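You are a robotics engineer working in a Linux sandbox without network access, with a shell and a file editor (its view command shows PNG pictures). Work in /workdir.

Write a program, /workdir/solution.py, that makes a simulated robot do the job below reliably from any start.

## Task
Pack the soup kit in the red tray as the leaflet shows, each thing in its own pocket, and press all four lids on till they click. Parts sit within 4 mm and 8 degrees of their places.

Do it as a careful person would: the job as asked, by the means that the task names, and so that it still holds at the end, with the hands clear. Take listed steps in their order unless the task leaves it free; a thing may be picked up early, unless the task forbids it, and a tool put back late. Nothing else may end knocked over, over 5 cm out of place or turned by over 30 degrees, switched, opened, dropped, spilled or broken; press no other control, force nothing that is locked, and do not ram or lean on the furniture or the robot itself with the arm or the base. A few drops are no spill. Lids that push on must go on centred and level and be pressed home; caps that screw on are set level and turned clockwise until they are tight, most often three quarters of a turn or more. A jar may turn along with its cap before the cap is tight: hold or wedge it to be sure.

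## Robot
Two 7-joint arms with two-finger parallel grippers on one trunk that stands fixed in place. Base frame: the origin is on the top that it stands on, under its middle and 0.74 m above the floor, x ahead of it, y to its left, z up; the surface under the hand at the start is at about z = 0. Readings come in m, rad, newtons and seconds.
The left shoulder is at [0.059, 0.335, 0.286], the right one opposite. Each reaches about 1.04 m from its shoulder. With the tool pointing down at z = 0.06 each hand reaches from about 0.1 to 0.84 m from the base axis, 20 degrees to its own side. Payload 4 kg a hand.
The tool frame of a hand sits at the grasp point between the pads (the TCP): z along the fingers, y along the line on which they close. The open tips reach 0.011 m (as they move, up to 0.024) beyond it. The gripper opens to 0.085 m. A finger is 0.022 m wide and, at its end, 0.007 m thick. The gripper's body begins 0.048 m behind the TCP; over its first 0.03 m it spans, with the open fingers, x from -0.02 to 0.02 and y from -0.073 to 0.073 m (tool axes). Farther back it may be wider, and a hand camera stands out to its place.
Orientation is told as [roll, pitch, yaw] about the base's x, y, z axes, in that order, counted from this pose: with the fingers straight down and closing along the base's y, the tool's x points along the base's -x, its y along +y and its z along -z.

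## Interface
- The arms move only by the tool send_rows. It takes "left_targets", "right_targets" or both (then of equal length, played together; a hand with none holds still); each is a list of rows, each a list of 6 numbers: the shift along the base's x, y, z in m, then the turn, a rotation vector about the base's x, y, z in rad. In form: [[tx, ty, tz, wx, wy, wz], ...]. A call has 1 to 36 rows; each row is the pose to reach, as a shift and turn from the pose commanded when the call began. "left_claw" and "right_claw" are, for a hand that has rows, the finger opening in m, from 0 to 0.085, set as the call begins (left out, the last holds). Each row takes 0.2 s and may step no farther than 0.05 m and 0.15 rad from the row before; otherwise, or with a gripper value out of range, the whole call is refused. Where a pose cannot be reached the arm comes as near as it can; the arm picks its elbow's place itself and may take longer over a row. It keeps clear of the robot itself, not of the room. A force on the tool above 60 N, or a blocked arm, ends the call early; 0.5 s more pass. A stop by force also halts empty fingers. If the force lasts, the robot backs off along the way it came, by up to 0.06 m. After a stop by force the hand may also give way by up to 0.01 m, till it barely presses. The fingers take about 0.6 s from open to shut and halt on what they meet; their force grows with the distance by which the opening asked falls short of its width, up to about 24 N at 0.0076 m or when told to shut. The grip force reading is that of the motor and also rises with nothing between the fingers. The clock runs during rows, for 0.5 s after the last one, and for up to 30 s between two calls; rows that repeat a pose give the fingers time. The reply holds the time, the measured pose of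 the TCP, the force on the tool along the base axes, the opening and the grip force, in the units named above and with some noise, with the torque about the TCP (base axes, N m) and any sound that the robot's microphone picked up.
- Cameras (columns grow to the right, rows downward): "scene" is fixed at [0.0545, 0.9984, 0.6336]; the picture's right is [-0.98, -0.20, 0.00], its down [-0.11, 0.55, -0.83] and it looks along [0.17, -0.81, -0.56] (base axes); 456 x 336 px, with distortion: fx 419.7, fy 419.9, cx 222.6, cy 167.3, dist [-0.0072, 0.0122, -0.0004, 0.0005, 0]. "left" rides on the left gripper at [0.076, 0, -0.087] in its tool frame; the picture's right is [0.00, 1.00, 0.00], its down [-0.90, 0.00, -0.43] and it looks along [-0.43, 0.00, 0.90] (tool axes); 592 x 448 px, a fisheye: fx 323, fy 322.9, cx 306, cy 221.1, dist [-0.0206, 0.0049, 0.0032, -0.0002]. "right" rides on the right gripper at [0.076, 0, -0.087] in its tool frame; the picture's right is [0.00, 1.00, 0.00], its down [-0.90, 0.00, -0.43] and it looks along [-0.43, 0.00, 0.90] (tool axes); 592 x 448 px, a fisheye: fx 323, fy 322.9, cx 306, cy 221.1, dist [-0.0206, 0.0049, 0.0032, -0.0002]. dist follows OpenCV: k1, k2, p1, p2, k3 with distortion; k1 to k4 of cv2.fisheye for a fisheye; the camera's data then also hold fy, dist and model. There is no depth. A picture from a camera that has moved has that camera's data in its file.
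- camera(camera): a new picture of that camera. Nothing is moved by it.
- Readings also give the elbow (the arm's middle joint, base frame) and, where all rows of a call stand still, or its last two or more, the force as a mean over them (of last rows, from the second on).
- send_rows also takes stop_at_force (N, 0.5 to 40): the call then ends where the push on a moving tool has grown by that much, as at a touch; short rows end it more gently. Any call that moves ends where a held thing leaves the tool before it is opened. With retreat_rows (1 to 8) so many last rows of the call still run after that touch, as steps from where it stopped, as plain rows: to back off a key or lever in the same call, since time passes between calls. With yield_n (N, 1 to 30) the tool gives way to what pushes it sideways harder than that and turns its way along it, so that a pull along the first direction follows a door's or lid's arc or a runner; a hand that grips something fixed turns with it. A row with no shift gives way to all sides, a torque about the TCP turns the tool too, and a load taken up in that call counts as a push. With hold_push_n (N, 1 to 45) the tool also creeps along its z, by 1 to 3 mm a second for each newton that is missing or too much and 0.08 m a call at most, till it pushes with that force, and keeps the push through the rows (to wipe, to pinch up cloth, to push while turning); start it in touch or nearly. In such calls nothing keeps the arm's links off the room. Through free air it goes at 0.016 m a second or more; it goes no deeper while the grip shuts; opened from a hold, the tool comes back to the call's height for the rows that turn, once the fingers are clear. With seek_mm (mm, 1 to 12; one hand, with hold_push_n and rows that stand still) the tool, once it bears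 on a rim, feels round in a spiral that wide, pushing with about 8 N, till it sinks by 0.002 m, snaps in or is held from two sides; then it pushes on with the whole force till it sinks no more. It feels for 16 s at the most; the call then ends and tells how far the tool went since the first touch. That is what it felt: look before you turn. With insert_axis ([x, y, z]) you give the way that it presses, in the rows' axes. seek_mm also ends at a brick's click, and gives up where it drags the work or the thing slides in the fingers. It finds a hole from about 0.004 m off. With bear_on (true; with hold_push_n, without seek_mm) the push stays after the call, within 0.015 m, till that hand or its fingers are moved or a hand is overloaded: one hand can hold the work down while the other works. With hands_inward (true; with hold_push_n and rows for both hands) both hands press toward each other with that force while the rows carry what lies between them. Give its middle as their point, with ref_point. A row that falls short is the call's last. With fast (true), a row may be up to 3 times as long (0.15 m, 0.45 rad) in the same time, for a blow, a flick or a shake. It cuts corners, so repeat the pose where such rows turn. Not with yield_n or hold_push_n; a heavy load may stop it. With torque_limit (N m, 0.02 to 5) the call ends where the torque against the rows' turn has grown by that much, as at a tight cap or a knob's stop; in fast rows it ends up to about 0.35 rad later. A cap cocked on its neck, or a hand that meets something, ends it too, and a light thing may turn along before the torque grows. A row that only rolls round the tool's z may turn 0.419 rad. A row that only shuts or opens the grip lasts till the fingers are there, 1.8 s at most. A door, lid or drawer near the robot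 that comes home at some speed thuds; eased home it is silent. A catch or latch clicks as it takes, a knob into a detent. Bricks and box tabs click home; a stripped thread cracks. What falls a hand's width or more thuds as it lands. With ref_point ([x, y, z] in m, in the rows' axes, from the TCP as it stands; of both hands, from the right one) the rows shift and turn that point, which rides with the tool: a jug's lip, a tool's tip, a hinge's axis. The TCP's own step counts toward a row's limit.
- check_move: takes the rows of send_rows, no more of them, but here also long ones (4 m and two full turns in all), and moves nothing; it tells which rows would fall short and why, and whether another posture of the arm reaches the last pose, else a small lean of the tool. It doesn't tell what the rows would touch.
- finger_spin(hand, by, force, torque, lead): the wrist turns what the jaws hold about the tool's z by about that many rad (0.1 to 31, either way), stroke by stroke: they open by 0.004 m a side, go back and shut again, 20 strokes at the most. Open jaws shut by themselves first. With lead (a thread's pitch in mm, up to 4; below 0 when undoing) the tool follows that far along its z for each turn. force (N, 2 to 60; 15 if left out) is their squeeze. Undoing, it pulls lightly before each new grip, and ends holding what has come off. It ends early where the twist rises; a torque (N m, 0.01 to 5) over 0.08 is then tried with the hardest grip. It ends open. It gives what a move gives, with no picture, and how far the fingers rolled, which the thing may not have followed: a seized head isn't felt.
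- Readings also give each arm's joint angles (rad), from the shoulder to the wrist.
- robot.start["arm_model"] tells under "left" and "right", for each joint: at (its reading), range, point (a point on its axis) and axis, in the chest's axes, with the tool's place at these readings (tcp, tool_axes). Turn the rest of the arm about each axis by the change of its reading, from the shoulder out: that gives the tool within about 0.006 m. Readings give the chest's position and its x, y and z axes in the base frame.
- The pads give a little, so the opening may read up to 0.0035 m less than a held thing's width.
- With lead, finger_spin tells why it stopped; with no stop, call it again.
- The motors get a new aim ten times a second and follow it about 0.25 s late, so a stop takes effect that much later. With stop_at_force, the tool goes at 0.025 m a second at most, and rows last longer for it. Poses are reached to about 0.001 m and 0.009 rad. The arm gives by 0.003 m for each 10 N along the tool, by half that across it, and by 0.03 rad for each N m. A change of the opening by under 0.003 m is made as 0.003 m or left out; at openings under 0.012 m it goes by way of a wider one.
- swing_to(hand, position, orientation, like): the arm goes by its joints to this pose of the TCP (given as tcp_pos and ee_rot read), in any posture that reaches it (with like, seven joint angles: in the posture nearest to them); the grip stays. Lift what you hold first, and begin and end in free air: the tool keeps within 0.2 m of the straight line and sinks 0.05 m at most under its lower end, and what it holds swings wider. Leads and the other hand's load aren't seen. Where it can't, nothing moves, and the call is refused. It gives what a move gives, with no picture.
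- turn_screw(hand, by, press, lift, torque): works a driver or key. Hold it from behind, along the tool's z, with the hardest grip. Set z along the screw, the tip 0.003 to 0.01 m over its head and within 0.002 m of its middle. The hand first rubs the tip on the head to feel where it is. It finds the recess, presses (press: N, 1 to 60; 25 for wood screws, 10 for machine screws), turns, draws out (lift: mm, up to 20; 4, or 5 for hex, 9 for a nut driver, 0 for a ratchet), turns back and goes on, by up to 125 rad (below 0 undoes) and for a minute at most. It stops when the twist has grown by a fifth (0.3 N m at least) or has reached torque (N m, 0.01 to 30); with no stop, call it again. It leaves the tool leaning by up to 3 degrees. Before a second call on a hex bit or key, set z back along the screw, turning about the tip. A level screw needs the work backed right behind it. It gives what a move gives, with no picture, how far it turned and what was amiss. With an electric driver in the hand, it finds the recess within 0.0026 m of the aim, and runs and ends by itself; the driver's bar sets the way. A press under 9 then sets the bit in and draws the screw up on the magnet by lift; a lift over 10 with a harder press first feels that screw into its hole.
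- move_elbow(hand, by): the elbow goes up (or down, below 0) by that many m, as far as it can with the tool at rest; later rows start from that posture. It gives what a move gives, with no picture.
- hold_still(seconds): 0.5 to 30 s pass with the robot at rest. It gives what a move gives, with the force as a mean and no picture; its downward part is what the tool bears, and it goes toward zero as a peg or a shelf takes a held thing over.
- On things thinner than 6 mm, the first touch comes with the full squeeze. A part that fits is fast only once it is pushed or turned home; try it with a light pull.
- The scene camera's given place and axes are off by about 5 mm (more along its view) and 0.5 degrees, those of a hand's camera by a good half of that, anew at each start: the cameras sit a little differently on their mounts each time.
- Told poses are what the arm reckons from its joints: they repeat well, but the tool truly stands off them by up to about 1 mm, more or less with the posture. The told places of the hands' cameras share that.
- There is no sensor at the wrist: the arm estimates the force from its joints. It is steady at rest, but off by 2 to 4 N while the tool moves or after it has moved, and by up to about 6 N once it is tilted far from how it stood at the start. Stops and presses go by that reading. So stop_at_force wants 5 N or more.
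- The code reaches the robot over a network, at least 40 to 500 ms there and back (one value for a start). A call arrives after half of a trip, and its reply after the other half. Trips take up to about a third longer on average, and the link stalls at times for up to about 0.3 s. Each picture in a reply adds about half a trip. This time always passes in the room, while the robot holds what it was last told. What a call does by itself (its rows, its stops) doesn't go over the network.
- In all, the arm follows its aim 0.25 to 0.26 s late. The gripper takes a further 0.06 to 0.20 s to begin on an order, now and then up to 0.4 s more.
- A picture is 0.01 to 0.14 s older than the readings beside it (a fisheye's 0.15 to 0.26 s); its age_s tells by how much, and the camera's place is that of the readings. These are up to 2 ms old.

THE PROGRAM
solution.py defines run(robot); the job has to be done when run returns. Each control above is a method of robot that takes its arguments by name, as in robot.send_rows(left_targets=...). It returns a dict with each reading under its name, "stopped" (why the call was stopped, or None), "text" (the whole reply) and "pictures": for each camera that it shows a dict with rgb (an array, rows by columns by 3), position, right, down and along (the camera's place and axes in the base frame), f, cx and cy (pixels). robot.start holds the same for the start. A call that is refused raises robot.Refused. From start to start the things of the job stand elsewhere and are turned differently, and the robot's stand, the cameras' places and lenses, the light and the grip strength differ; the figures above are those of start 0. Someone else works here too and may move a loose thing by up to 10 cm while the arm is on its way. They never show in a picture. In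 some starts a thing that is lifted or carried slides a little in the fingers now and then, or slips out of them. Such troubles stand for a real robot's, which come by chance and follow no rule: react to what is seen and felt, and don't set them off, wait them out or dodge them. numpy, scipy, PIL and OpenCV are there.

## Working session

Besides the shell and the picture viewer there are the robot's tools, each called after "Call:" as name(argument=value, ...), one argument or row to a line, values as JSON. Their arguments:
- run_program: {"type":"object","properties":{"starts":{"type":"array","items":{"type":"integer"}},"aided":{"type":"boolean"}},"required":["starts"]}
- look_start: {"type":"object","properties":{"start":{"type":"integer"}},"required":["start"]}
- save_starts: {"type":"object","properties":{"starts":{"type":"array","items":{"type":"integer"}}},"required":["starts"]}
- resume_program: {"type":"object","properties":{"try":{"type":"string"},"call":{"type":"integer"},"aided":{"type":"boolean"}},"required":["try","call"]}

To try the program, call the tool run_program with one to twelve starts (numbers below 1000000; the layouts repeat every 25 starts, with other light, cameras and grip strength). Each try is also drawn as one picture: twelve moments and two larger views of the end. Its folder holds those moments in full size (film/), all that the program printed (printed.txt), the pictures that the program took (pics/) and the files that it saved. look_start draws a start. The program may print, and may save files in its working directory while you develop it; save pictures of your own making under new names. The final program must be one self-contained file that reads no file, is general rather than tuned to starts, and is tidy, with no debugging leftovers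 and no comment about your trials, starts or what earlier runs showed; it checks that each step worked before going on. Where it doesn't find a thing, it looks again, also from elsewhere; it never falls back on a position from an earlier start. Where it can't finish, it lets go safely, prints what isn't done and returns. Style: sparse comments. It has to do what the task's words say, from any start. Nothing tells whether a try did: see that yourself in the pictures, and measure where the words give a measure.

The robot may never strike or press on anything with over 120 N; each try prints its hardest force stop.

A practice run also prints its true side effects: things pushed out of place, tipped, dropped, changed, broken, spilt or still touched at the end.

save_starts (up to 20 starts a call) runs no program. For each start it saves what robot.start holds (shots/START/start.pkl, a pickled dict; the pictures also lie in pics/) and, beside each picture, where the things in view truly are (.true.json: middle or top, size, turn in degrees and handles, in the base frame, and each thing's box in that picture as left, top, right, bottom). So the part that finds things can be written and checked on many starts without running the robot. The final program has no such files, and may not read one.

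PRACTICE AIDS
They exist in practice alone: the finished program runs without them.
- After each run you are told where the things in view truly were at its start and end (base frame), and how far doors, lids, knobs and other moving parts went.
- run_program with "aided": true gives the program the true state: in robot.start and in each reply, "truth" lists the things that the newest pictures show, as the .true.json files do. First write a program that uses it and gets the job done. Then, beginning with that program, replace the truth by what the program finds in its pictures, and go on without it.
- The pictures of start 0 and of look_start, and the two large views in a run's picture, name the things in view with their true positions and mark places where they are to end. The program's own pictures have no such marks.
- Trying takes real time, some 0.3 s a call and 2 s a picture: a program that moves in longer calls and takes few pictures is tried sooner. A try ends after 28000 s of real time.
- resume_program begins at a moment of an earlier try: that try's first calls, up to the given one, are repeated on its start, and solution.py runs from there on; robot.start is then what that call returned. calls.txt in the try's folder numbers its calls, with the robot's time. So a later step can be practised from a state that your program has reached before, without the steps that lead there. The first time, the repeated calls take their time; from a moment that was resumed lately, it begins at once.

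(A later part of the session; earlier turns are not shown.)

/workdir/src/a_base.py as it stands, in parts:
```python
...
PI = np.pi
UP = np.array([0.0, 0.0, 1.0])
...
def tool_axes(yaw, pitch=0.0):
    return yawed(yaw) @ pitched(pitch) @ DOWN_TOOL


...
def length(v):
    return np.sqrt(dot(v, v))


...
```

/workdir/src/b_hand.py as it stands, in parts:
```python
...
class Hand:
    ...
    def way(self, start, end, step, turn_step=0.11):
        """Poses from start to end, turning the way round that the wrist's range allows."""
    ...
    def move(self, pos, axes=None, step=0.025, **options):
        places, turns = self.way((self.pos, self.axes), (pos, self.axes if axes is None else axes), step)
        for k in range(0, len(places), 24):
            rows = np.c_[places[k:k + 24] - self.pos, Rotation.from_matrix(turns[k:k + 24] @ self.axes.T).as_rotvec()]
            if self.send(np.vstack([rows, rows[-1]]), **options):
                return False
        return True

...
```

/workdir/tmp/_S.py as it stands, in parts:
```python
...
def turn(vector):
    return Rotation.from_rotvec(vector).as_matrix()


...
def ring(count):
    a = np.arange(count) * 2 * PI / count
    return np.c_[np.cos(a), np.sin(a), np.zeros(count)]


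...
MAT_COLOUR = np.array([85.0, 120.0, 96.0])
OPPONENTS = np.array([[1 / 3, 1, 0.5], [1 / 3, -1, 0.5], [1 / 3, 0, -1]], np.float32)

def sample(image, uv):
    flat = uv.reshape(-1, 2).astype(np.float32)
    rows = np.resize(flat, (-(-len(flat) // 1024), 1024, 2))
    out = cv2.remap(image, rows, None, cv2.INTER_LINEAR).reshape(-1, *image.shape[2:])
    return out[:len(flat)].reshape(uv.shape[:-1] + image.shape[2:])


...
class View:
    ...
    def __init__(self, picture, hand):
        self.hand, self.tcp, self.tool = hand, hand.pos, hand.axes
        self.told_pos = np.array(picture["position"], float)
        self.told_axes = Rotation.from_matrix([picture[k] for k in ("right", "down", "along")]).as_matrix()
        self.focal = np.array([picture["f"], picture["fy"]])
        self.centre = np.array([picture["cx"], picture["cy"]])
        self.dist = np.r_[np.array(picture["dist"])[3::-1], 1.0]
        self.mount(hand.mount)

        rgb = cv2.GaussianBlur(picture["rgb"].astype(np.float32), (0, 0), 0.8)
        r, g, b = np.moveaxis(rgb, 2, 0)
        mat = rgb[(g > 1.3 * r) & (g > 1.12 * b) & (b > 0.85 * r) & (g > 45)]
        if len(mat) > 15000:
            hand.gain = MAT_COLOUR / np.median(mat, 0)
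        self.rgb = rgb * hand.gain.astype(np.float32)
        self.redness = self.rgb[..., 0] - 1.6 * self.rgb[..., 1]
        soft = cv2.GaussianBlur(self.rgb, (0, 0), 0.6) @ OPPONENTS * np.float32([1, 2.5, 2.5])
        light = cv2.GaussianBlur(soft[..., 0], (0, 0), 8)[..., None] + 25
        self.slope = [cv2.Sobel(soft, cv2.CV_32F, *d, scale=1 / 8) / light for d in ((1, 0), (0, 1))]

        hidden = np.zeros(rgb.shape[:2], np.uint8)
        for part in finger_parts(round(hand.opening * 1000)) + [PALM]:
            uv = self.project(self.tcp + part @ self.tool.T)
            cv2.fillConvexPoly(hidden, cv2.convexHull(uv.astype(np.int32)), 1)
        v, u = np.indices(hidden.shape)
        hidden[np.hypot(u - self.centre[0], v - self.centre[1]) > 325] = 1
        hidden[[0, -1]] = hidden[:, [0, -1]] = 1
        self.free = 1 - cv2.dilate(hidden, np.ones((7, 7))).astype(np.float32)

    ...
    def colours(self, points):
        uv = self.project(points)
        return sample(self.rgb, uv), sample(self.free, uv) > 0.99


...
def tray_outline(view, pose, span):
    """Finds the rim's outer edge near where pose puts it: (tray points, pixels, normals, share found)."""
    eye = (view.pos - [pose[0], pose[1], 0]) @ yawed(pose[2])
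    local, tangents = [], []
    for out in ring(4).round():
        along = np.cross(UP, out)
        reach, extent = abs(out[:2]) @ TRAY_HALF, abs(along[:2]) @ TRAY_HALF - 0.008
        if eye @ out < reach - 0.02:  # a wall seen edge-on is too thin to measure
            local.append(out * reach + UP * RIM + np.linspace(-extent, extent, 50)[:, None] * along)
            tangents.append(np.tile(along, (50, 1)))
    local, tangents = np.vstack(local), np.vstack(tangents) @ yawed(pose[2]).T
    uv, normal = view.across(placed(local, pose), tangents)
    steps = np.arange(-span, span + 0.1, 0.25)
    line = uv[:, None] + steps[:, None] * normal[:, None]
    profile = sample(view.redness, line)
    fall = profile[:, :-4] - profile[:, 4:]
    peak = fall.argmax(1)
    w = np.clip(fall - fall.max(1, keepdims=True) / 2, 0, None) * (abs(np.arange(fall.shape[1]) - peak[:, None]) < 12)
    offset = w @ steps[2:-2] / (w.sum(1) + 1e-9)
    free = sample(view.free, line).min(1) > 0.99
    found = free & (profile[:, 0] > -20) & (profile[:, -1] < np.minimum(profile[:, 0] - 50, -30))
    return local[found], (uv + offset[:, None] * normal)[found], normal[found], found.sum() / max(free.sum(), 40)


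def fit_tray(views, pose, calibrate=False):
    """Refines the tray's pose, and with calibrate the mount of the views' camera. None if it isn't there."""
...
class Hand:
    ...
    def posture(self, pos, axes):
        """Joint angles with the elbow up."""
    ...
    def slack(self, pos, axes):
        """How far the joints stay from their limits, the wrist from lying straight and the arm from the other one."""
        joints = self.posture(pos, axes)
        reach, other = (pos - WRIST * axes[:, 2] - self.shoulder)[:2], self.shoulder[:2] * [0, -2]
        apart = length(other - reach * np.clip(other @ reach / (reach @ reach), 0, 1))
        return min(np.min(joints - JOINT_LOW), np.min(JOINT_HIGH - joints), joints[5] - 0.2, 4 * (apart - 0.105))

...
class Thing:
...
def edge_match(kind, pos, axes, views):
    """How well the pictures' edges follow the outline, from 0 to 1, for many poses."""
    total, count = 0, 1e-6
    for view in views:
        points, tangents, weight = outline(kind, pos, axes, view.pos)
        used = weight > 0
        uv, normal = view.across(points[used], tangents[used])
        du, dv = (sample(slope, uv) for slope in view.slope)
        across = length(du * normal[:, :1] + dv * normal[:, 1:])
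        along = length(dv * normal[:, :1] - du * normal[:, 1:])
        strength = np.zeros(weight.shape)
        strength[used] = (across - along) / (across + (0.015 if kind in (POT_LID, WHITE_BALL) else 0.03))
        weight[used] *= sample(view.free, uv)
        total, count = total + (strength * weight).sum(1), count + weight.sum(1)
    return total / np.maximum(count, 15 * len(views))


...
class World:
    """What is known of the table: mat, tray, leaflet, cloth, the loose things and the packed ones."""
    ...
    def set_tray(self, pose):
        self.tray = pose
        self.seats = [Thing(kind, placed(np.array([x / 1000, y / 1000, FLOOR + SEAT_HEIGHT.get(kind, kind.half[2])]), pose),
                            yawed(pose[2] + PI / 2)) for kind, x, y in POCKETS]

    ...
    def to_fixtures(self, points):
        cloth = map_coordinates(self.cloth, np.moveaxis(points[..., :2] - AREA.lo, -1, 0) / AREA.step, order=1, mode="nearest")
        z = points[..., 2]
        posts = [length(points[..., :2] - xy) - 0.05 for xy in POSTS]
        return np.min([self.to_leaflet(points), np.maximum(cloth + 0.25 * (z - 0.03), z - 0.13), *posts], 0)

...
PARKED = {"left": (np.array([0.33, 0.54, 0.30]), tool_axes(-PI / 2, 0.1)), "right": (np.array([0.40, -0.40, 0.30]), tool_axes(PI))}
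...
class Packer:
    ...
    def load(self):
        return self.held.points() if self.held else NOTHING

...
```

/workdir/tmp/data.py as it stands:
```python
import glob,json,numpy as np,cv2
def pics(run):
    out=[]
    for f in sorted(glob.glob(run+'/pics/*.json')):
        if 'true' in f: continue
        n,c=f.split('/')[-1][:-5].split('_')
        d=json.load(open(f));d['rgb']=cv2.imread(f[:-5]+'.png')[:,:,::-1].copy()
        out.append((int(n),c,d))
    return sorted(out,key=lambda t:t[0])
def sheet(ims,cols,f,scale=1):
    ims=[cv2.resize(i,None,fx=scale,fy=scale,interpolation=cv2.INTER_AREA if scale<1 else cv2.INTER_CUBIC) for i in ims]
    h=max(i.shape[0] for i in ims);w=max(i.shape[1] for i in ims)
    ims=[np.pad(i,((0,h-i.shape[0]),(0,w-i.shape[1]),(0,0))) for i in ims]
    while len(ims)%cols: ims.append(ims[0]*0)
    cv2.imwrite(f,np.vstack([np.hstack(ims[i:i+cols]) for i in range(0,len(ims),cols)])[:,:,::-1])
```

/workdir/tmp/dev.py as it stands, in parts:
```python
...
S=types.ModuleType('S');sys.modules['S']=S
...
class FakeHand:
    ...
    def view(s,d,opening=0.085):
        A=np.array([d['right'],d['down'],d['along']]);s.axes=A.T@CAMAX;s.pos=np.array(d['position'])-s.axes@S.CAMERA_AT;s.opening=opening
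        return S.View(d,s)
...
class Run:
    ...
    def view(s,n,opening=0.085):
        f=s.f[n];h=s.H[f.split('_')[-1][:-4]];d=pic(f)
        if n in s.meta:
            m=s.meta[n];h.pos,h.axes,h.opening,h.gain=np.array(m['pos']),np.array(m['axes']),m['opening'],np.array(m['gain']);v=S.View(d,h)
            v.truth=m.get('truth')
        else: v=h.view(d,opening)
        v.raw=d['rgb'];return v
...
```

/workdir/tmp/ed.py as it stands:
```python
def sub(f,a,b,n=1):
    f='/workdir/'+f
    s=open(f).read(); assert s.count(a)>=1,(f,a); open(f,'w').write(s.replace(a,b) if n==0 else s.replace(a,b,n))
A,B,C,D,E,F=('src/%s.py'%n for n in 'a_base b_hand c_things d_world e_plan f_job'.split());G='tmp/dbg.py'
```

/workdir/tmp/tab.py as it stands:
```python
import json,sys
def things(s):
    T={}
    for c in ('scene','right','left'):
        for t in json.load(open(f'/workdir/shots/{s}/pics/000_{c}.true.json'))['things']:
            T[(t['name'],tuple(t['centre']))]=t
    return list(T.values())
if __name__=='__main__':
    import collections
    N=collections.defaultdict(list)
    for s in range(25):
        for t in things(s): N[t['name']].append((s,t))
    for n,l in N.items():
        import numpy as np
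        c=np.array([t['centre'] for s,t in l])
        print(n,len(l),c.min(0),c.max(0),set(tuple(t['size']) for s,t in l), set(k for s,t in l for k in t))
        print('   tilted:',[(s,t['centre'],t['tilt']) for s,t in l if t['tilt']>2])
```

```bash
cd /workdir; grep -c SLIDE runs/02[789]*/log.txt; grep -hE "STOPPED|SLIDE" runs/02[789]*/log.txt | cut -c1-150 | head -60
cat > tmp/g7.py <<'EOF'
def run(robot):
    hand = Hand(robot, "right")
    def show(r):
        o = min(r["truth"], key=lambda o: length(np.array(o["centre"]) - hand.pos))
        print(np.round(hand.pos*1000,1), "open %.1f F %.1f" % (hand.opening*1000, r["right_finger_force"]), o["name"], np.round((np.array(o["centre"]) - hand.pos) @ hand.axes * 1000, 1), o["tilt"], r.get("stopped"))
    show(robot.camera(camera="right"))
    p0, a0 = hand.pos, hand.axes
    hand.move(p0 + UP*0.05, a0, step=0.008)
    show(robot.camera(camera="right"))
    P, A = hand.way((hand.pos, hand.axes), (np.array([0.485,0.134,0.119]), tool_axes(-PI/4)), 0.02)
    for k in range(3, len(P), 4):
        hand.move(P[k], A[k], step=0.02)
        show(robot.camera(camera="right"))
EOF
cat src/a_base.py src/b_hand.py tmp/g7.py > solution.py
```

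```text
runs/027_start1/log.txt:0
runs/028_start1/log.txt:0
runs/028_start2/log.txt:0
runs/028_start6/log.txt:0
runs/028_start7/log.txt:0
runs/029_start1/log.txt:13
runs/029_start10/log.txt:0
runs/029_start2/log.txt:0
runs/029_start21/log.txt:1
runs/029_start3/log.txt:3
runs/029_start6/log.txt:5
runs/029_start7/log.txt:6
runs/029_start9/log.txt:8
 138  276.9     STOPPED stopped in row 4 (right hand): the held thing left the tool; the commanded pose is now the measured one
 100  185.8    SLIDE white seasoning pot [-2.3 -0.2 -0.6] tilt 1
 177  350.8    SLIDE blue seasoning pot [-1.9 -0.9  0.3] tilt 1
 282  579.4     SLIDE yellow seasoning pot [-1.2  0.4 14.7] tilt 0
 283  580.9    SLIDE yellow seasoning pot [-1.4 -0.5 12.3] tilt 0
 286  586.1    SLIDE yellow seasoning pot [-1.4 -0.8  9.3] tilt 0
 409  894.5     SLIDE blue seasoning pot [-0.6 -0.3 17.1] tilt 0
 410  896.3     SLIDE blue seasoning pot [ 0.  -0.6 14.2] tilt 0
 413  901.0    SLIDE blue seasoning pot [ 0.1  0.1 11.1] tilt 0
 430  945.7    SLIDE white fish ball [-1.9 -0.8  0.1] tilt 1
 492 1066.8      SLIDE white fish ball [2.  0.  0.3] tilt 2
 607 1298.0    SLIDE black soup ball [-2.2 -0.   0.6] tilt 1
 657 1410.6    SLIDE black soup ball [-0.3  0.1  2.1] tilt 9
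 747 1575.7     STOPPED stopped in row 5 (left hand): the held thing left the tool; the commanded pose is now the measured one
 901 1909.5     SLIDE small lime [ 0.2 -0.1 -3.1] tilt 154
 265  496.3    SLIDE pot lid [-2.1 -0.1 -0.3] tilt 0
 298  539.9     SLIDE yellow seasoning pot [ 0.6  0.6 14.3] tilt 0
 299  541.0    SLIDE yellow seasoning pot [ 0.5 -0.2 12.4] tilt 0
 724 1290.9    SLIDE dumpling [-0.5  0.6 -2.3] tilt 2
 768 1371.7     STOPPED stopped in row 5 (left hand): the held thing left the tool; the commanded pose is now the measured one
 251  545.1     SLIDE white seasoning pot [ 0.2  0.2 14. ] tilt 0
 254  550.0    SLIDE white seasoning pot [-0.2  0.6 11.4] tilt 0
 359  766.6     SLIDE blue seasoning pot [ 0.8  0.1 17. ] tilt 1
 368  781.2     SLIDE blue seasoning pot [-0.8  0.6 13.7] tilt 0
 370  784.4    SLIDE blue seasoning pot [-1.1 -0.8 11.7] tilt 0
 328  721.5     SLIDE pot lid [ 0.8  0.  -2. ] tilt 2
 360  787.7     SLIDE yellow seasoning pot [-0.2  0.3 13.7] tilt 0
 363  792.7    SLIDE yellow seasoning pot [-0.3 -0.6 11.8] tilt 0
 398  892.5     SLIDE blue seasoning pot [ 0.7  0.2 14.1] tilt 0
 400  895.9    SLIDE blue seasoning pot [ 0.8  1.1 11.9] tilt 0
 706 1566.9     STOPPED stopped in row 5 (left hand): the held thing left the tool; the commanded pose is now the measured one
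 781 1757.8    SLIDE fried tofu piece [-2.4 -0.4  0. ] tilt 1
 865 1962.5     STOPPED stopped in row 5 (left hand): the held thing left the tool; the commanded pose is now the measured one
 107  231.2    SLIDE white seasoning pot [ 2.3 -0.4 -2.7] tilt 0
 318  587.2     SLIDE yellow seasoning pot [-0.9  0.2 13.3] tilt 0
 320  589.7    SLIDE yellow seasoning pot [-2.2  0.7 11.8] tilt 0
 356  652.2     SLIDE blue seasoning pot [ 0.8  0.  17.3] tilt 0
 358  655.1     SLIDE blue seasoning pot [-0.1  0.1 14.4] tilt 0
 359  656.2    SLIDE blue seasoning pot [-0.6 -0.4 12.3] tilt 0
 384  706.3      SLIDE white fish ball [-2.2 -0.3 -0.2] tilt 1
 526  967.2    SLIDE black soup ball [-1.9  0.6  0.1] tilt 2
```

Call:
resume_program(
  try="029_start21",
  call=282,
  aided=true,
)

```text
start 21: the program crashed; ended at 528 s after 1 calls; force stops 0; side effects: kt lid0 is still touched; picture: runs/037_start21/film.png
truly, at the start (base frame, m): black soup ball middle [0.258, 0.309, 0.023], turned -101.0 degrees; black soup ball middle [0.138, 0.475, 0.013], turned -84.0 degrees; black soup ball middle [0.155, 0.311, 0.013], turned -162.0 degrees; white fish ball middle [0.152, 0.182, 0.013], turned -178.0 degrees; white fish ball middle [0.312, 0.407, 0.023], turned -78.0 degrees; white fish ball middle [0.31, 0.479, 0.023], turned -83.0 degrees; fried tofu piece middle [0.391, 0.331, 0.022], turned -115.0 degrees; fried tofu piece middle [0.503, 0.534, 0.017], turned -98.0 degrees; dumpling middle [0.491, 0.328, 0.024], turned 131.0 degrees; dumpling middle [0.545, 0.464, 0.014], turned 101.0 degrees; small lime middle [0.313, 0.553, 0.013], turned 155.0 degrees; braised quail egg middle [0.438, 0.486, 0.022], turned -93.0 degrees; white seasoning pot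 middle [0.168, 0.249, 0.013], turned -75.0 degrees; yellow seasoning pot middle [0.179, -0.078, 0.018], turned 160.0 degrees; blue seasoning pot middle [0.146, 0.397, 0.013], turned 168.0 degrees; pot lid middle [0.119, 0.032, 0.005], turned 117.0 degrees
truly, at the end (base frame, m): black soup ball middle [0.258, 0.309, 0.023], turned -101.0 degrees; black soup ball middle [0.138, 0.475, 0.013], turned -84.0 degrees; black soup ball middle [0.155, 0.311, 0.013], turned -162.0 degrees; white fish ball middle [0.152, 0.182, 0.013], turned -178.0 degrees; white fish ball middle [0.312, 0.407, 0.023], turned -78.0 degrees; white fish ball middle [0.31, 0.479, 0.023], turned -83.0 degrees; fried tofu piece middle [0.391, 0.331, 0.022], turned -115.0 degrees; fried tofu piece middle [0.503, 0.534, 0.017], turned -98.0 degrees; dumpling middle [0.491, 0.328, 0.024], turned 131.0 degrees; dumpling middle [0.545, 0.464, 0.014], turned 101.0 degrees; small lime middle [0.313, 0.553, 0.013], turned 155.0 degrees; braised quail egg middle [0.438, 0.486, 0.022], turned -93.0 degrees; white seasoning pot middle [0.43, 0.246, 0.026], turned -45.0 degrees; yellow seasoning pot middle [0.43, 0.189, 0.026], turned 174.0 degrees; blue seasoning pot middle [0.431, 0.131, 0.026], turned -176.0 degrees; pot lid middle [0.118, 0.033, 0.005], turned 117.0 degrees
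Traceback (most recent call last):
  File "solution.py", line 400, in run
    show(robot.camera(camera="right"))
    ~~~~^^^^^^^^^^^^^^^^^^^^^^^^^^^^^^
  File "solution.py", line 399, in show
    print(np.round(hand.pos*1000,1), "open %.1f F %.1f" % (hand.opening*1000, r["right_finger_force"]), o["name"], np.round((np.array(o["centre"]) - hand.pos) @ hand.axes * 1000, 1), o["tilt"], r.get("stopped"))
                                                                              ~^^^^^^^^^^^^^^^^^^^^^^
KeyError: 'right_finger_force'
```

```bash
cd /workdir; sed -i 's/F %.1f" % (hand.opening\*1000, r\["right_finger_force"\])/" % (hand.opening*1000)/' tmp/g7.py; cat src/a_base.py src/b_hand.py tmp/g7.py > solution.py; grep -n "print" tmp/g7.py
```

```text
5:        print(np.round(hand.pos*1000,1), "open %.1f " % (hand.opening*1000), o["name"], np.round((np.array(o["centre"]) - hand.pos) @ hand.axes * 1000, 1), o["tilt"], r.get("stopped"))
```

Call:
resume_program(
  try="029_start21",
  call=282,
  aided=true,
)

```text
start 21: the program ran to its end; ended at 539 s after 13 calls; force stops 0; side effects: kt lid0 is still touched; picture: runs/038_start21/film.png
truly, at the start (base frame, m): black soup ball middle [0.258, 0.309, 0.023], turned -101.0 degrees; black soup ball middle [0.138, 0.475, 0.013], turned -84.0 degrees; black soup ball middle [0.155, 0.311, 0.013], turned -162.0 degrees; white fish ball middle [0.152, 0.182, 0.013], turned -178.0 degrees; white fish ball middle [0.312, 0.407, 0.023], turned -78.0 degrees; white fish ball middle [0.31, 0.479, 0.023], turned -83.0 degrees; fried tofu piece middle [0.391, 0.331, 0.022], turned -115.0 degrees; fried tofu piece middle [0.503, 0.534, 0.017], turned -98.0 degrees; dumpling middle [0.491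, 0.328, 0.024], turned 131.0 degrees; dumpling middle [0.545, 0.464, 0.014], turned 101.0 degrees; small lime middle [0.313, 0.553, 0.013], turned 155.0 degrees; braised quail egg middle [0.438, 0.486, 0.022], turned -93.0 degrees; white seasoning pot middle [0.168, 0.249, 0.013], turned -75.0 degrees; yellow seasoning pot middle [0.179, -0.078, 0.018], turned 160.0 degrees; blue seasoning pot middle [0.146, 0.397, 0.013], turned 168.0 degrees; pot lid middle [0.119, 0.032, 0.005], turned 117.0 degrees
truly, at the end (base frame, m): black soup ball middle [0.258, 0.309, 0.023], turned -101.0 degrees; black soup ball middle [0.138, 0.475, 0.013], turned -84.0 degrees; black soup ball middle [0.155, 0.311, 0.013], turned -162.0 degrees; white fish ball middle [0.152, 0.182, 0.013], turned -178.0 degrees; white fish ball middle [0.312, 0.407, 0.023], turned -78.0 degrees; white fish ball middle [0.31, 0.479, 0.023], turned -83.0 degrees; fried tofu piece middle [0.391, 0.331, 0.022], turned -115.0 degrees; fried tofu piece middle [0.503, 0.534, 0.017], turned -98.0 degrees; dumpling middle [0.491, 0.328, 0.024], turned 131.0 degrees; dumpling middle [0.545, 0.464, 0.014], turned 101.0 degrees; small lime middle [0.313, 0.553, 0.013], turned 155.0 degrees; braised quail egg middle [0.438, 0.486, 0.022], turned -93.0 degrees; white seasoning pot middle [0.43, 0.246, 0.026], turned -45.0 degrees; yellow seasoning pot middle [0.43, 0.189, 0.026], turned 174.0 degrees; blue seasoning pot middle [0.431, 0.131, 0.026], turned -176.0 degrees; pot lid middle [0.485, 0.134, 0.099], turned -167.0 degrees
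[118.7  32.9  24.3] open 45.1  pot lid [-0.4 -0.7 19.3] 0 None
[118.9  32.5  74.3] open 45.1  pot lid [-0.6  0.4 19.3] 0 None
[191.6  52.8  83.2] open 45.1  pot lid [-0.6  0.6 19.2] 1 None
[265.5  73.4  92.4] open 45.1  pot lid [-0.6 -0.6 19.4] 1 None
[338.7  92.6 100.9] open 45.1  pot lid [-0.7  0.1 19.9] 1 None
[411.9 114.1 110.2] open 45.1  pot lid [-0.2 -0.  20.2] 1 None
[485.  134.  118.4] open 45.1  pot lid [ 0.   0.  19.4] 1 None
```

```bash
cd /workdir/tmp; cp -r ../src src_v1; cat > a.py <<'EOF'
from ed import *
sub(A,"""    out = cv2.remap(image, rows, None, cv2.INTER_LINEAR).reshape(-1, *image.shape[2:])
    return out[:len(flat)].reshape(uv.shape[:-1] + image.shape[2:])""","""    out = cv2.remap(image, rows, None, cv2.INTER_LINEAR).reshape(-1, *image.shape[2:])
    return out[:len(flat)].reshape(uv.shape[:-1] + image.shape[2:]).astype(np.float32)""")
sub(A,"""        self.rgb = rgb * hand.gain.astype(np.float32)
        self.redness = self.rgb[..., 0] - 1.6 * self.rgb[..., 1]
        soft = cv2.GaussianBlur(self.rgb, (0, 0), 0.6) @ OPPONENTS * np.float32([1, 2.5, 2.5])
        light = cv2.GaussianBlur(soft[..., 0], (0, 0), 8)[..., None] + 25
        self.slope = [cv2.Sobel(soft, cv2.CV_32F, *d, scale=1 / 8) / light for d in ((1, 0), (0, 1))]
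""","""        rgb *= hand.gain
        self.rgb = cv2.convertScaleAbs(rgb)
        soft = cv2.GaussianBlur(rgb, (0, 0), 0.6) @ OPPONENTS * np.float32([1, 2.5, 2.5])
        light = cv2.GaussianBlur(soft[..., 0], (0, 0), 8)[..., None] + 25
        self.slope = [np.int16(cv2.Sobel(soft, cv2.CV_32F, *d, scale=1 / 8) / light / SLOPE_UNIT) for d in ((1, 0), (0, 1))]
""")
sub(A,"self.free = 1 - cv2.dilate(hidden, np.ones((7, 7))).astype(np.float32)","self.free = 1 - cv2.dilate(hidden, np.ones((7, 7)))")
sub(A,"sample(self.free, uv) > 0.99","sample(self.free, uv) > 0")
sub(A,"free = sample(view.free, line).min(1) > 0.99","free = sample(view.free, line).all(1)")
sub(A,"profile = sample(view.redness, line)","profile = sample(view.rgb, line) @ [1, -1.6, 0]")
sub(A,"OPPONENTS = np","SLOPE_UNIT = 1 / 8192\nOPPONENTS = np")
sub(C,"du, dv = (sample(slope, uv) for slope in view.slope)","du, dv = (sample(slope, uv) * SLOPE_UNIT for slope in view.slope)")
EOF
python3 a.py; cat > b.py <<'EOF'
from dev import *
import pickle,glob
for run in ('029_start1','029_start6'):
    R=Run('/workdir/runs/'+run)
    ns=list(R.meta)[-4:]
    V=[R.view(n) for n in ns]
    d=pickle.load(open(sorted(glob.glob('/workdir/runs/'+run+'/world*.pkl'))[-1],'rb'))
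    w=S.World.__new__(S.World);w.loose=[];w.packed=set();w.set_tray(d['tray']);w.mat=d['mat'];w.cloth=d['cloth'];w.leaflet=S.Thing(S.LEAFLET,*d['leaf'])
    w.set_tray(S.fit_tray(V,w.tray));print(w.tray)
    for i,s in enumerate(w.seats[:-1]):
        print(i,s.kind.name,[ (round(v.colours(s.pos+S.ring(8)*0.024)[1].mean(),1), round(w.to_fixtures(np.linspace(s.pos,v.pos,24)[3:]).min(),3)) for v in V])
    cv2.imwrite('m%s.png'%run[-1],np.hstack([v.raw for v in V])[:,:,::-1])
cv2.imwrite('v.png',cv2.resize(np.vstack([cv2.imread('m1.png'),cv2.imread('m6.png')]),None,fx=.8,fy=.8))
EOF
python3 b.py | sed 's/np.float64//g'
```

```text
[ 0.38  0.17 -0.  ]
0 white pot [((0.2), (0.122)), ((1.0), (0.122)), ((0.0), (0.113)), ((0.9), (0.113))]
1 yellow pot [((1.0), (0.122)), ((1.0), (0.122)), ((0.4), (0.113)), ((1.0), (0.113))]
2 blue pot [((1.0), (0.122)), ((0.6), (0.122)), ((1.0), (0.113)), ((0.9), (0.113))]
3 pot lid [((0.2), (0.125)), ((1.0), (0.125)), ((0.0), (0.117)), ((0.8), (0.117))]
4 pot lid [((1.0), (0.125)), ((1.0), (0.126)), ((0.2), (0.117)), ((1.0), (0.117))]
5 pot lid [((1.0), (0.126)), ((0.5), (0.126)), ((1.0), (0.117)), ((0.9), (0.117))]
6 white ball [((0.0), (0.212)), ((0.5), (0.212)), ((0.0), (0.194)), ((0.0), (0.194))]
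7 white ball [((0.0), (0.212)), ((1.0), (0.212)), ((0.0), (0.194)), ((0.5), (0.194))]
8 white ball [((0.1), (0.212)), ((1.0), (0.212)), ((0.0), (0.194)), ((1.0), (0.194))]
9 black ball [((0.0), (0.176)), ((0.8), (0.176)), ((0.0), (0.167)), ((0.2), (0.168))]
10 black ball [((0.0), (0.176)), ((1.0), (0.176)), ((0.0), (0.167)), ((0.8), (0.168))]
11 black ball [((0.5), (0.176)), ((1.0), (0.176)), ((0.0), (0.167)), ((1.0), (0.168))]
12 tofu [((1.0), (0.21)), ((1.0), (0.21)), ((1.0), (0.193)), ((1.0), (0.193))]
13 tofu [((0.8), (0.21)), ((1.0), (0.21)), ((0.2), (0.193)), ((1.0), (0.193))]
14 dumpling [((1.0), (0.172)), ((0.4), (0.172)), ((1.0), (0.163)), ((1.0), (0.163))]
15 dumpling [((1.0), (0.172)), ((0.8), (0.172)), ((0.5), (0.163)), ((1.0), (0.163))]
16 lime [((1.0), (0.136)), ((0.5), (0.136)), ((1.0), (0.127)), ((0.9), (0.127))]
17 egg [((1.0), (0.108)), ((0.6), (0.108)), ((1.0), (0.099)), ((0.4), (0.099))]
[ 0.38  0.17 -0.  ]
0 white pot [((0.4), (0.123)), ((1.0), (0.123)), ((0.0), (0.114)), ((1.0), (0.114))]
1 yellow pot [((1.0), (0.122)), ((1.0), (0.122)), ((0.4), (0.113)), ((1.0), (0.114))]
2 blue pot [((1.0), (0.121)), ((0.8), (0.121)), ((1.0), (0.113)), ((0.9), (0.113))]
3 pot lid [((0.2), (0.126)), ((1.0), (0.127)), ((0.0), (0.118)), ((1.0), (0.119))]
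4 pot lid [((1.0), (0.126)), ((1.0), (0.126)), ((0.4), (0.117)), ((1.0), (0.118))]
5 pot lid [((1.0), (0.125)), ((0.6), (0.125)), ((1.0), (0.117)), ((0.8), (0.117))]
6 white ball [((0.0), (0.213)), ((0.5), (0.213)), ((0.0), (0.195)), ((0.0), (0.196))]
7 white ball [((0.0), (0.212)), ((1.0), (0.213)), ((0.0), (0.194)), ((0.6), (0.195))]
8 white ball [((0.2), (0.212)), ((1.0), (0.212)), ((0.0), (0.194)), ((1.0), (0.195))]
9 black ball [((0.0), (0.177)), ((0.9), (0.178)), ((0.0), (0.168)), ((0.2), (0.169))]
10 black ball [((0.0), (0.177)), ((1.0), (0.177)), ((0.0), (0.168)), ((1.0), (0.168))]
11 black ball [((0.6), (0.176)), ((1.0), (0.176)), ((0.0), (0.167)), ((1.0), (0.168))]
12 tofu [((1.0), (0.209)), ((1.0), (0.209)), ((1.0), (0.192)), ((1.0), (0.193))]
13 tofu [((0.9), (0.209)), ((1.0), (0.21)), ((0.5), (0.192)), ((1.0), (0.193))]
14 dumpling [((1.0), (0.17)), ((0.4), (0.17)), ((1.0), (0.161)), ((1.0), (0.162))]
15 dumpling [((1.0), (0.171)), ((0.8), (0.171)), ((0.8), (0.162)), ((1.0), (0.162))]
16 lime [((1.0), (0.134)), ((0.8), (0.135)), ((1.0), (0.126)), ((0.8), (0.126))]
17 egg [((1.0), (0.106)), ((0.5), (0.107)), ((1.0), (0.098)), ((0.6), (0.098))]
```

View /workdir/tmp/v.png

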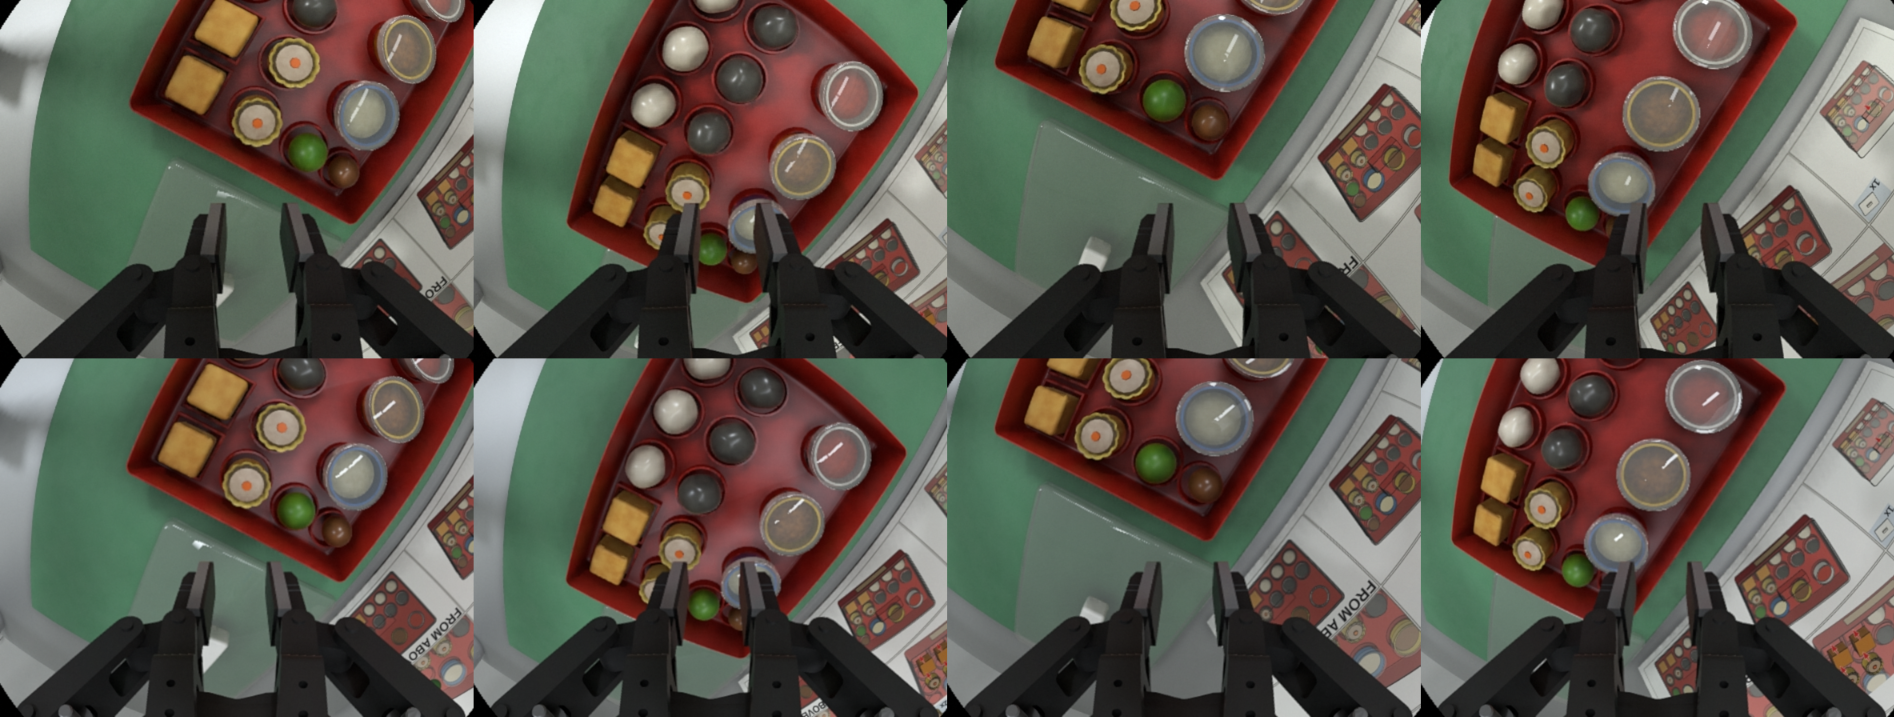

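```bash
cd /workdir/tmp; cat > b.py <<'EOF'
from dev import *
class R: start={f'{n}_{k}':np.zeros(3) for n in('left','right') for k in ("tcp_pos", "ee_rot", "force", "joint angles", "opening")}|{'text':''}
for n in ('left','right'):
    h=S.Hand(R,n)
    for q in range(4):
        ax=S.turn([-h.side*np.pi/2,0,0])@S.tool_axes(q*np.pi/2)
        for M in ([0.42,0,0.28],):
            p=np.array(M)-ax[:,2]*0.02
            print(n,q,ax[:,0],h.posture(p,ax),round(h.slack(p,ax),2))
    print(h.posture(*S.PARKED[n]))
EOF
python3 b.py; grep -E "grip (2[0-9]|0)\." ../runs/029_start6/log.txt | head -30 | cut -c1-140; tail -5 ../runs/029_start1/log.txt;  tail -25 ../runs/029_start1/calls.txt | head -12;  grep -n "inspect_all" ../runs/029_start[16]/log.txt
```

```text
left 0 [-1.  0.  0.] [ 0.    0.77  0.    2.16  1.57 -1.57  1.36] -1.77
left 1 [-0. -0.  1.] [ 0.    0.77  0.    2.16  1.57 -1.57 -0.21] -1.77
left 2 [ 1. -0.  0.] [ 0.    0.77  0.    2.16  1.57 -1.57 -1.78] -1.77
left 3 [ 0.  0. -1.] [ 0.    0.77  0.    2.16  1.57 -1.57  2.93] -1.77
[-0.59  0.06  0.    1.83  0.09  1.2  -1.02]
right 0 [-1.  0.  0.] [ 0.    0.77  0.    2.16  1.57 -1.57  1.36] -1.77
right 1 [-0. -0. -1.] [ 0.    0.77  0.    2.16  1.57 -1.57  2.93] -1.77
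right 2 [ 1. -0. -0.] [ 0.    0.77  0.    2.16  1.57 -1.57 -1.78] -1.77
right 3 [0. 0. 1.] [ 0.    0.77  0.    2.16  1.57 -1.57 -0.21] -1.77
[-0.2   0.11  0.    1.76 -0.    1.27  0.2 ]
 106  265.5    grip 0.0 -> at [171.4 418.2  32.7] ax(yaw -30 slant 24) F [ 1.6  1.8 -0.9] open 40.3 
 125  306.0    grip 0.0 -> at [240.4 250.2  43.3] ax(yaw -30 slant 0) F [-2.3 -0.1  1.1] open 40.3 
 162  379.2    grip 0.0 -> at [172.5 165.7  33.9] ax(yaw 180 slant 1) F [-0.9 -1.1  1.9] open 40.3 
 198  445.2    grip 0.0 -> at [231.1 321.5  43.5] ax(yaw -120 slant 0) F [ 0.3 -0.8 -0.1] open 39.7 
 241  523.2    grip 0.0 -> at [211.1  83.7  33.7] ax(yaw -0 slant 0) F [-1.3  0.   0.2] open 44.8 
 281  608.9    grip 0.0 -> at [180.7 -25.5  29. ] ax(yaw -4 slant 7) F [1.1 0.  0.5] open 45.4 
 303  654.2    grip 0.0 -> at [290.5   8.9  34.4] ax(yaw -30 slant 0) F [ 0.6 -1.4  0.6] open 45.1 
 342  737.2    grip 0.0 -> at [ 207.3 -147.1   34.4] ax(yaw -180 slant 0) F [-0.9  0.6 -2.1] open 45.1 
 388  826.3    grip 0.0 -> at [316.9 334.3  42.2] ax(yaw 180 slant 0) F [-0.5 -0.1  0.8] open 26.9 
 419  885.0    grip 0.0 -> at [309.7 404.6  42.1] ax(yaw -135 slant 12) F [ 1.8 -0.5 -0.6] open 26.2 
 442  938.5    grip 0.0 -> at [350.7 391.5  42.3] ax(yaw -90 slant 0) F [ 0.7 -0.3 -1.4] open 25.6 
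 481 1012.5    grip 0.0 -> at [312.9 476.5  42.7] ax(yaw 120 slant 0) F [-1.7  1.2 -0.2] open 27.5 
 519 1085.9    grip 0.0 -> at [254.5 388.4  41.8] ax(yaw 45 slant 12) F [0.1 1.  0.3] open 27.2 
 536 1125.0    grip 0.0 -> at [347.1 389.4  41.9] ax(yaw 45 slant 0) F [-0.2  1.1  1.6] open 27.2 
 568 1201.4    grip 0.0 -> at [160.  344.7  30.2] ax(yaw -180 slant 24) F [0.1 0.  0.1] open 26.2 
 587 1243.8    grip 0.0 -> at [240.5 280.2  42. ] ax(yaw 105 slant 0) F [-1.1  0.   0.4] open 26.9 
 628 1318.6    grip 0.0 -> at [234.4 481.1  41. ] ax(yaw 0 slant 12) F [0.4 1.  1.4] open 27.2 
 652 1365.7    grip 0.0 -> at [349.4 389.2  41.5] ax(yaw -30 slant 0) F [-0.1  0.2  1.1] open 27.2 
 692 1438.9    grip 25.0 -> at [390.4 330.6  49.2] ax(yaw 155 slant 0) F [-0.1  0.6  1.5] open 26.2 
 724 1501.2    grip 25.0 -> at [417.6 485.7  50.3] ax(yaw 69 slant 0) F [0.7 0.4 2.2] open 26.2 
 755 1560.1    grip 25.0 -> at [475.1 331.9  43.4] ax(yaw 45 slant 0) F [-0.7  1.6  1. ] open 25.3 
 788 1619.9    grip 25.0 -> at [418.9 395.9  43.2] ax(yaw 76 slant 0) F [-0.7 -0.7  2.7] open 25.9 
 819 1679.8    grip 0.0 -> at [376.4 542.5  31.9] ax(yaw 75 slant 0) F [-1.1  1.5  0.3] open 25.6 
 831 1706.0     grip 29.6 -> at [415.2  88.4  46.5] ax(yaw 60 slant 0) F [-0.5 -0.1  1.1] open 30.1 
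 850 1746.2    grip 0.0 -> at [560.7 526.8  30.8] ax(yaw 105 slant 0) F [-1.9  1.   0.7] open 23.7 
 861 1770.7     grip 26.2 -> at [447.7  86.5  71. ] ax(yaw 180 slant 0) F [-0.9  0.2  0. ] open 25.9 
  File "solution.py", line 522, in fit
    return Thing(thing.kind, pos[0], axes[0], edge_match(thing.kind, pos, axes, views)[0])
                                              ~~~~~~~~~~~~~~~~~~~~~~~~~~~~~~~~~~~~~~~~^^^
IndexError: invalid index to scalar variable.

970 2041.1 s send_rows
971 2042.4 s send_rows
972 2044.8 s send_rows
973 2046.6 s send_rows
974 2048.8 s send_rows
975 2050.4 s send_rows
976 2051.4 s send_rows
977 2051.7 s camera
978 2056.9 s send_rows
979 2058.4 s move_elbow
980 2059.4 s send_rows
981 2059.8 s camera
../runs/029_start1/log.txt:682: 981 2059.4  inspect_all
../runs/029_start1/log.txt:698:    self.inspect_all()
../runs/029_start1/log.txt:703:  File "solution.py", line 1121, in inspect_all
../runs/029_start6/log.txt:624: 870 1785.9  inspect_all
../runs/029_start6/log.txt:640:    self.inspect_all()
../runs/029_start6/log.txt:645:  File "solution.py", line 1121, in inspect_all
```

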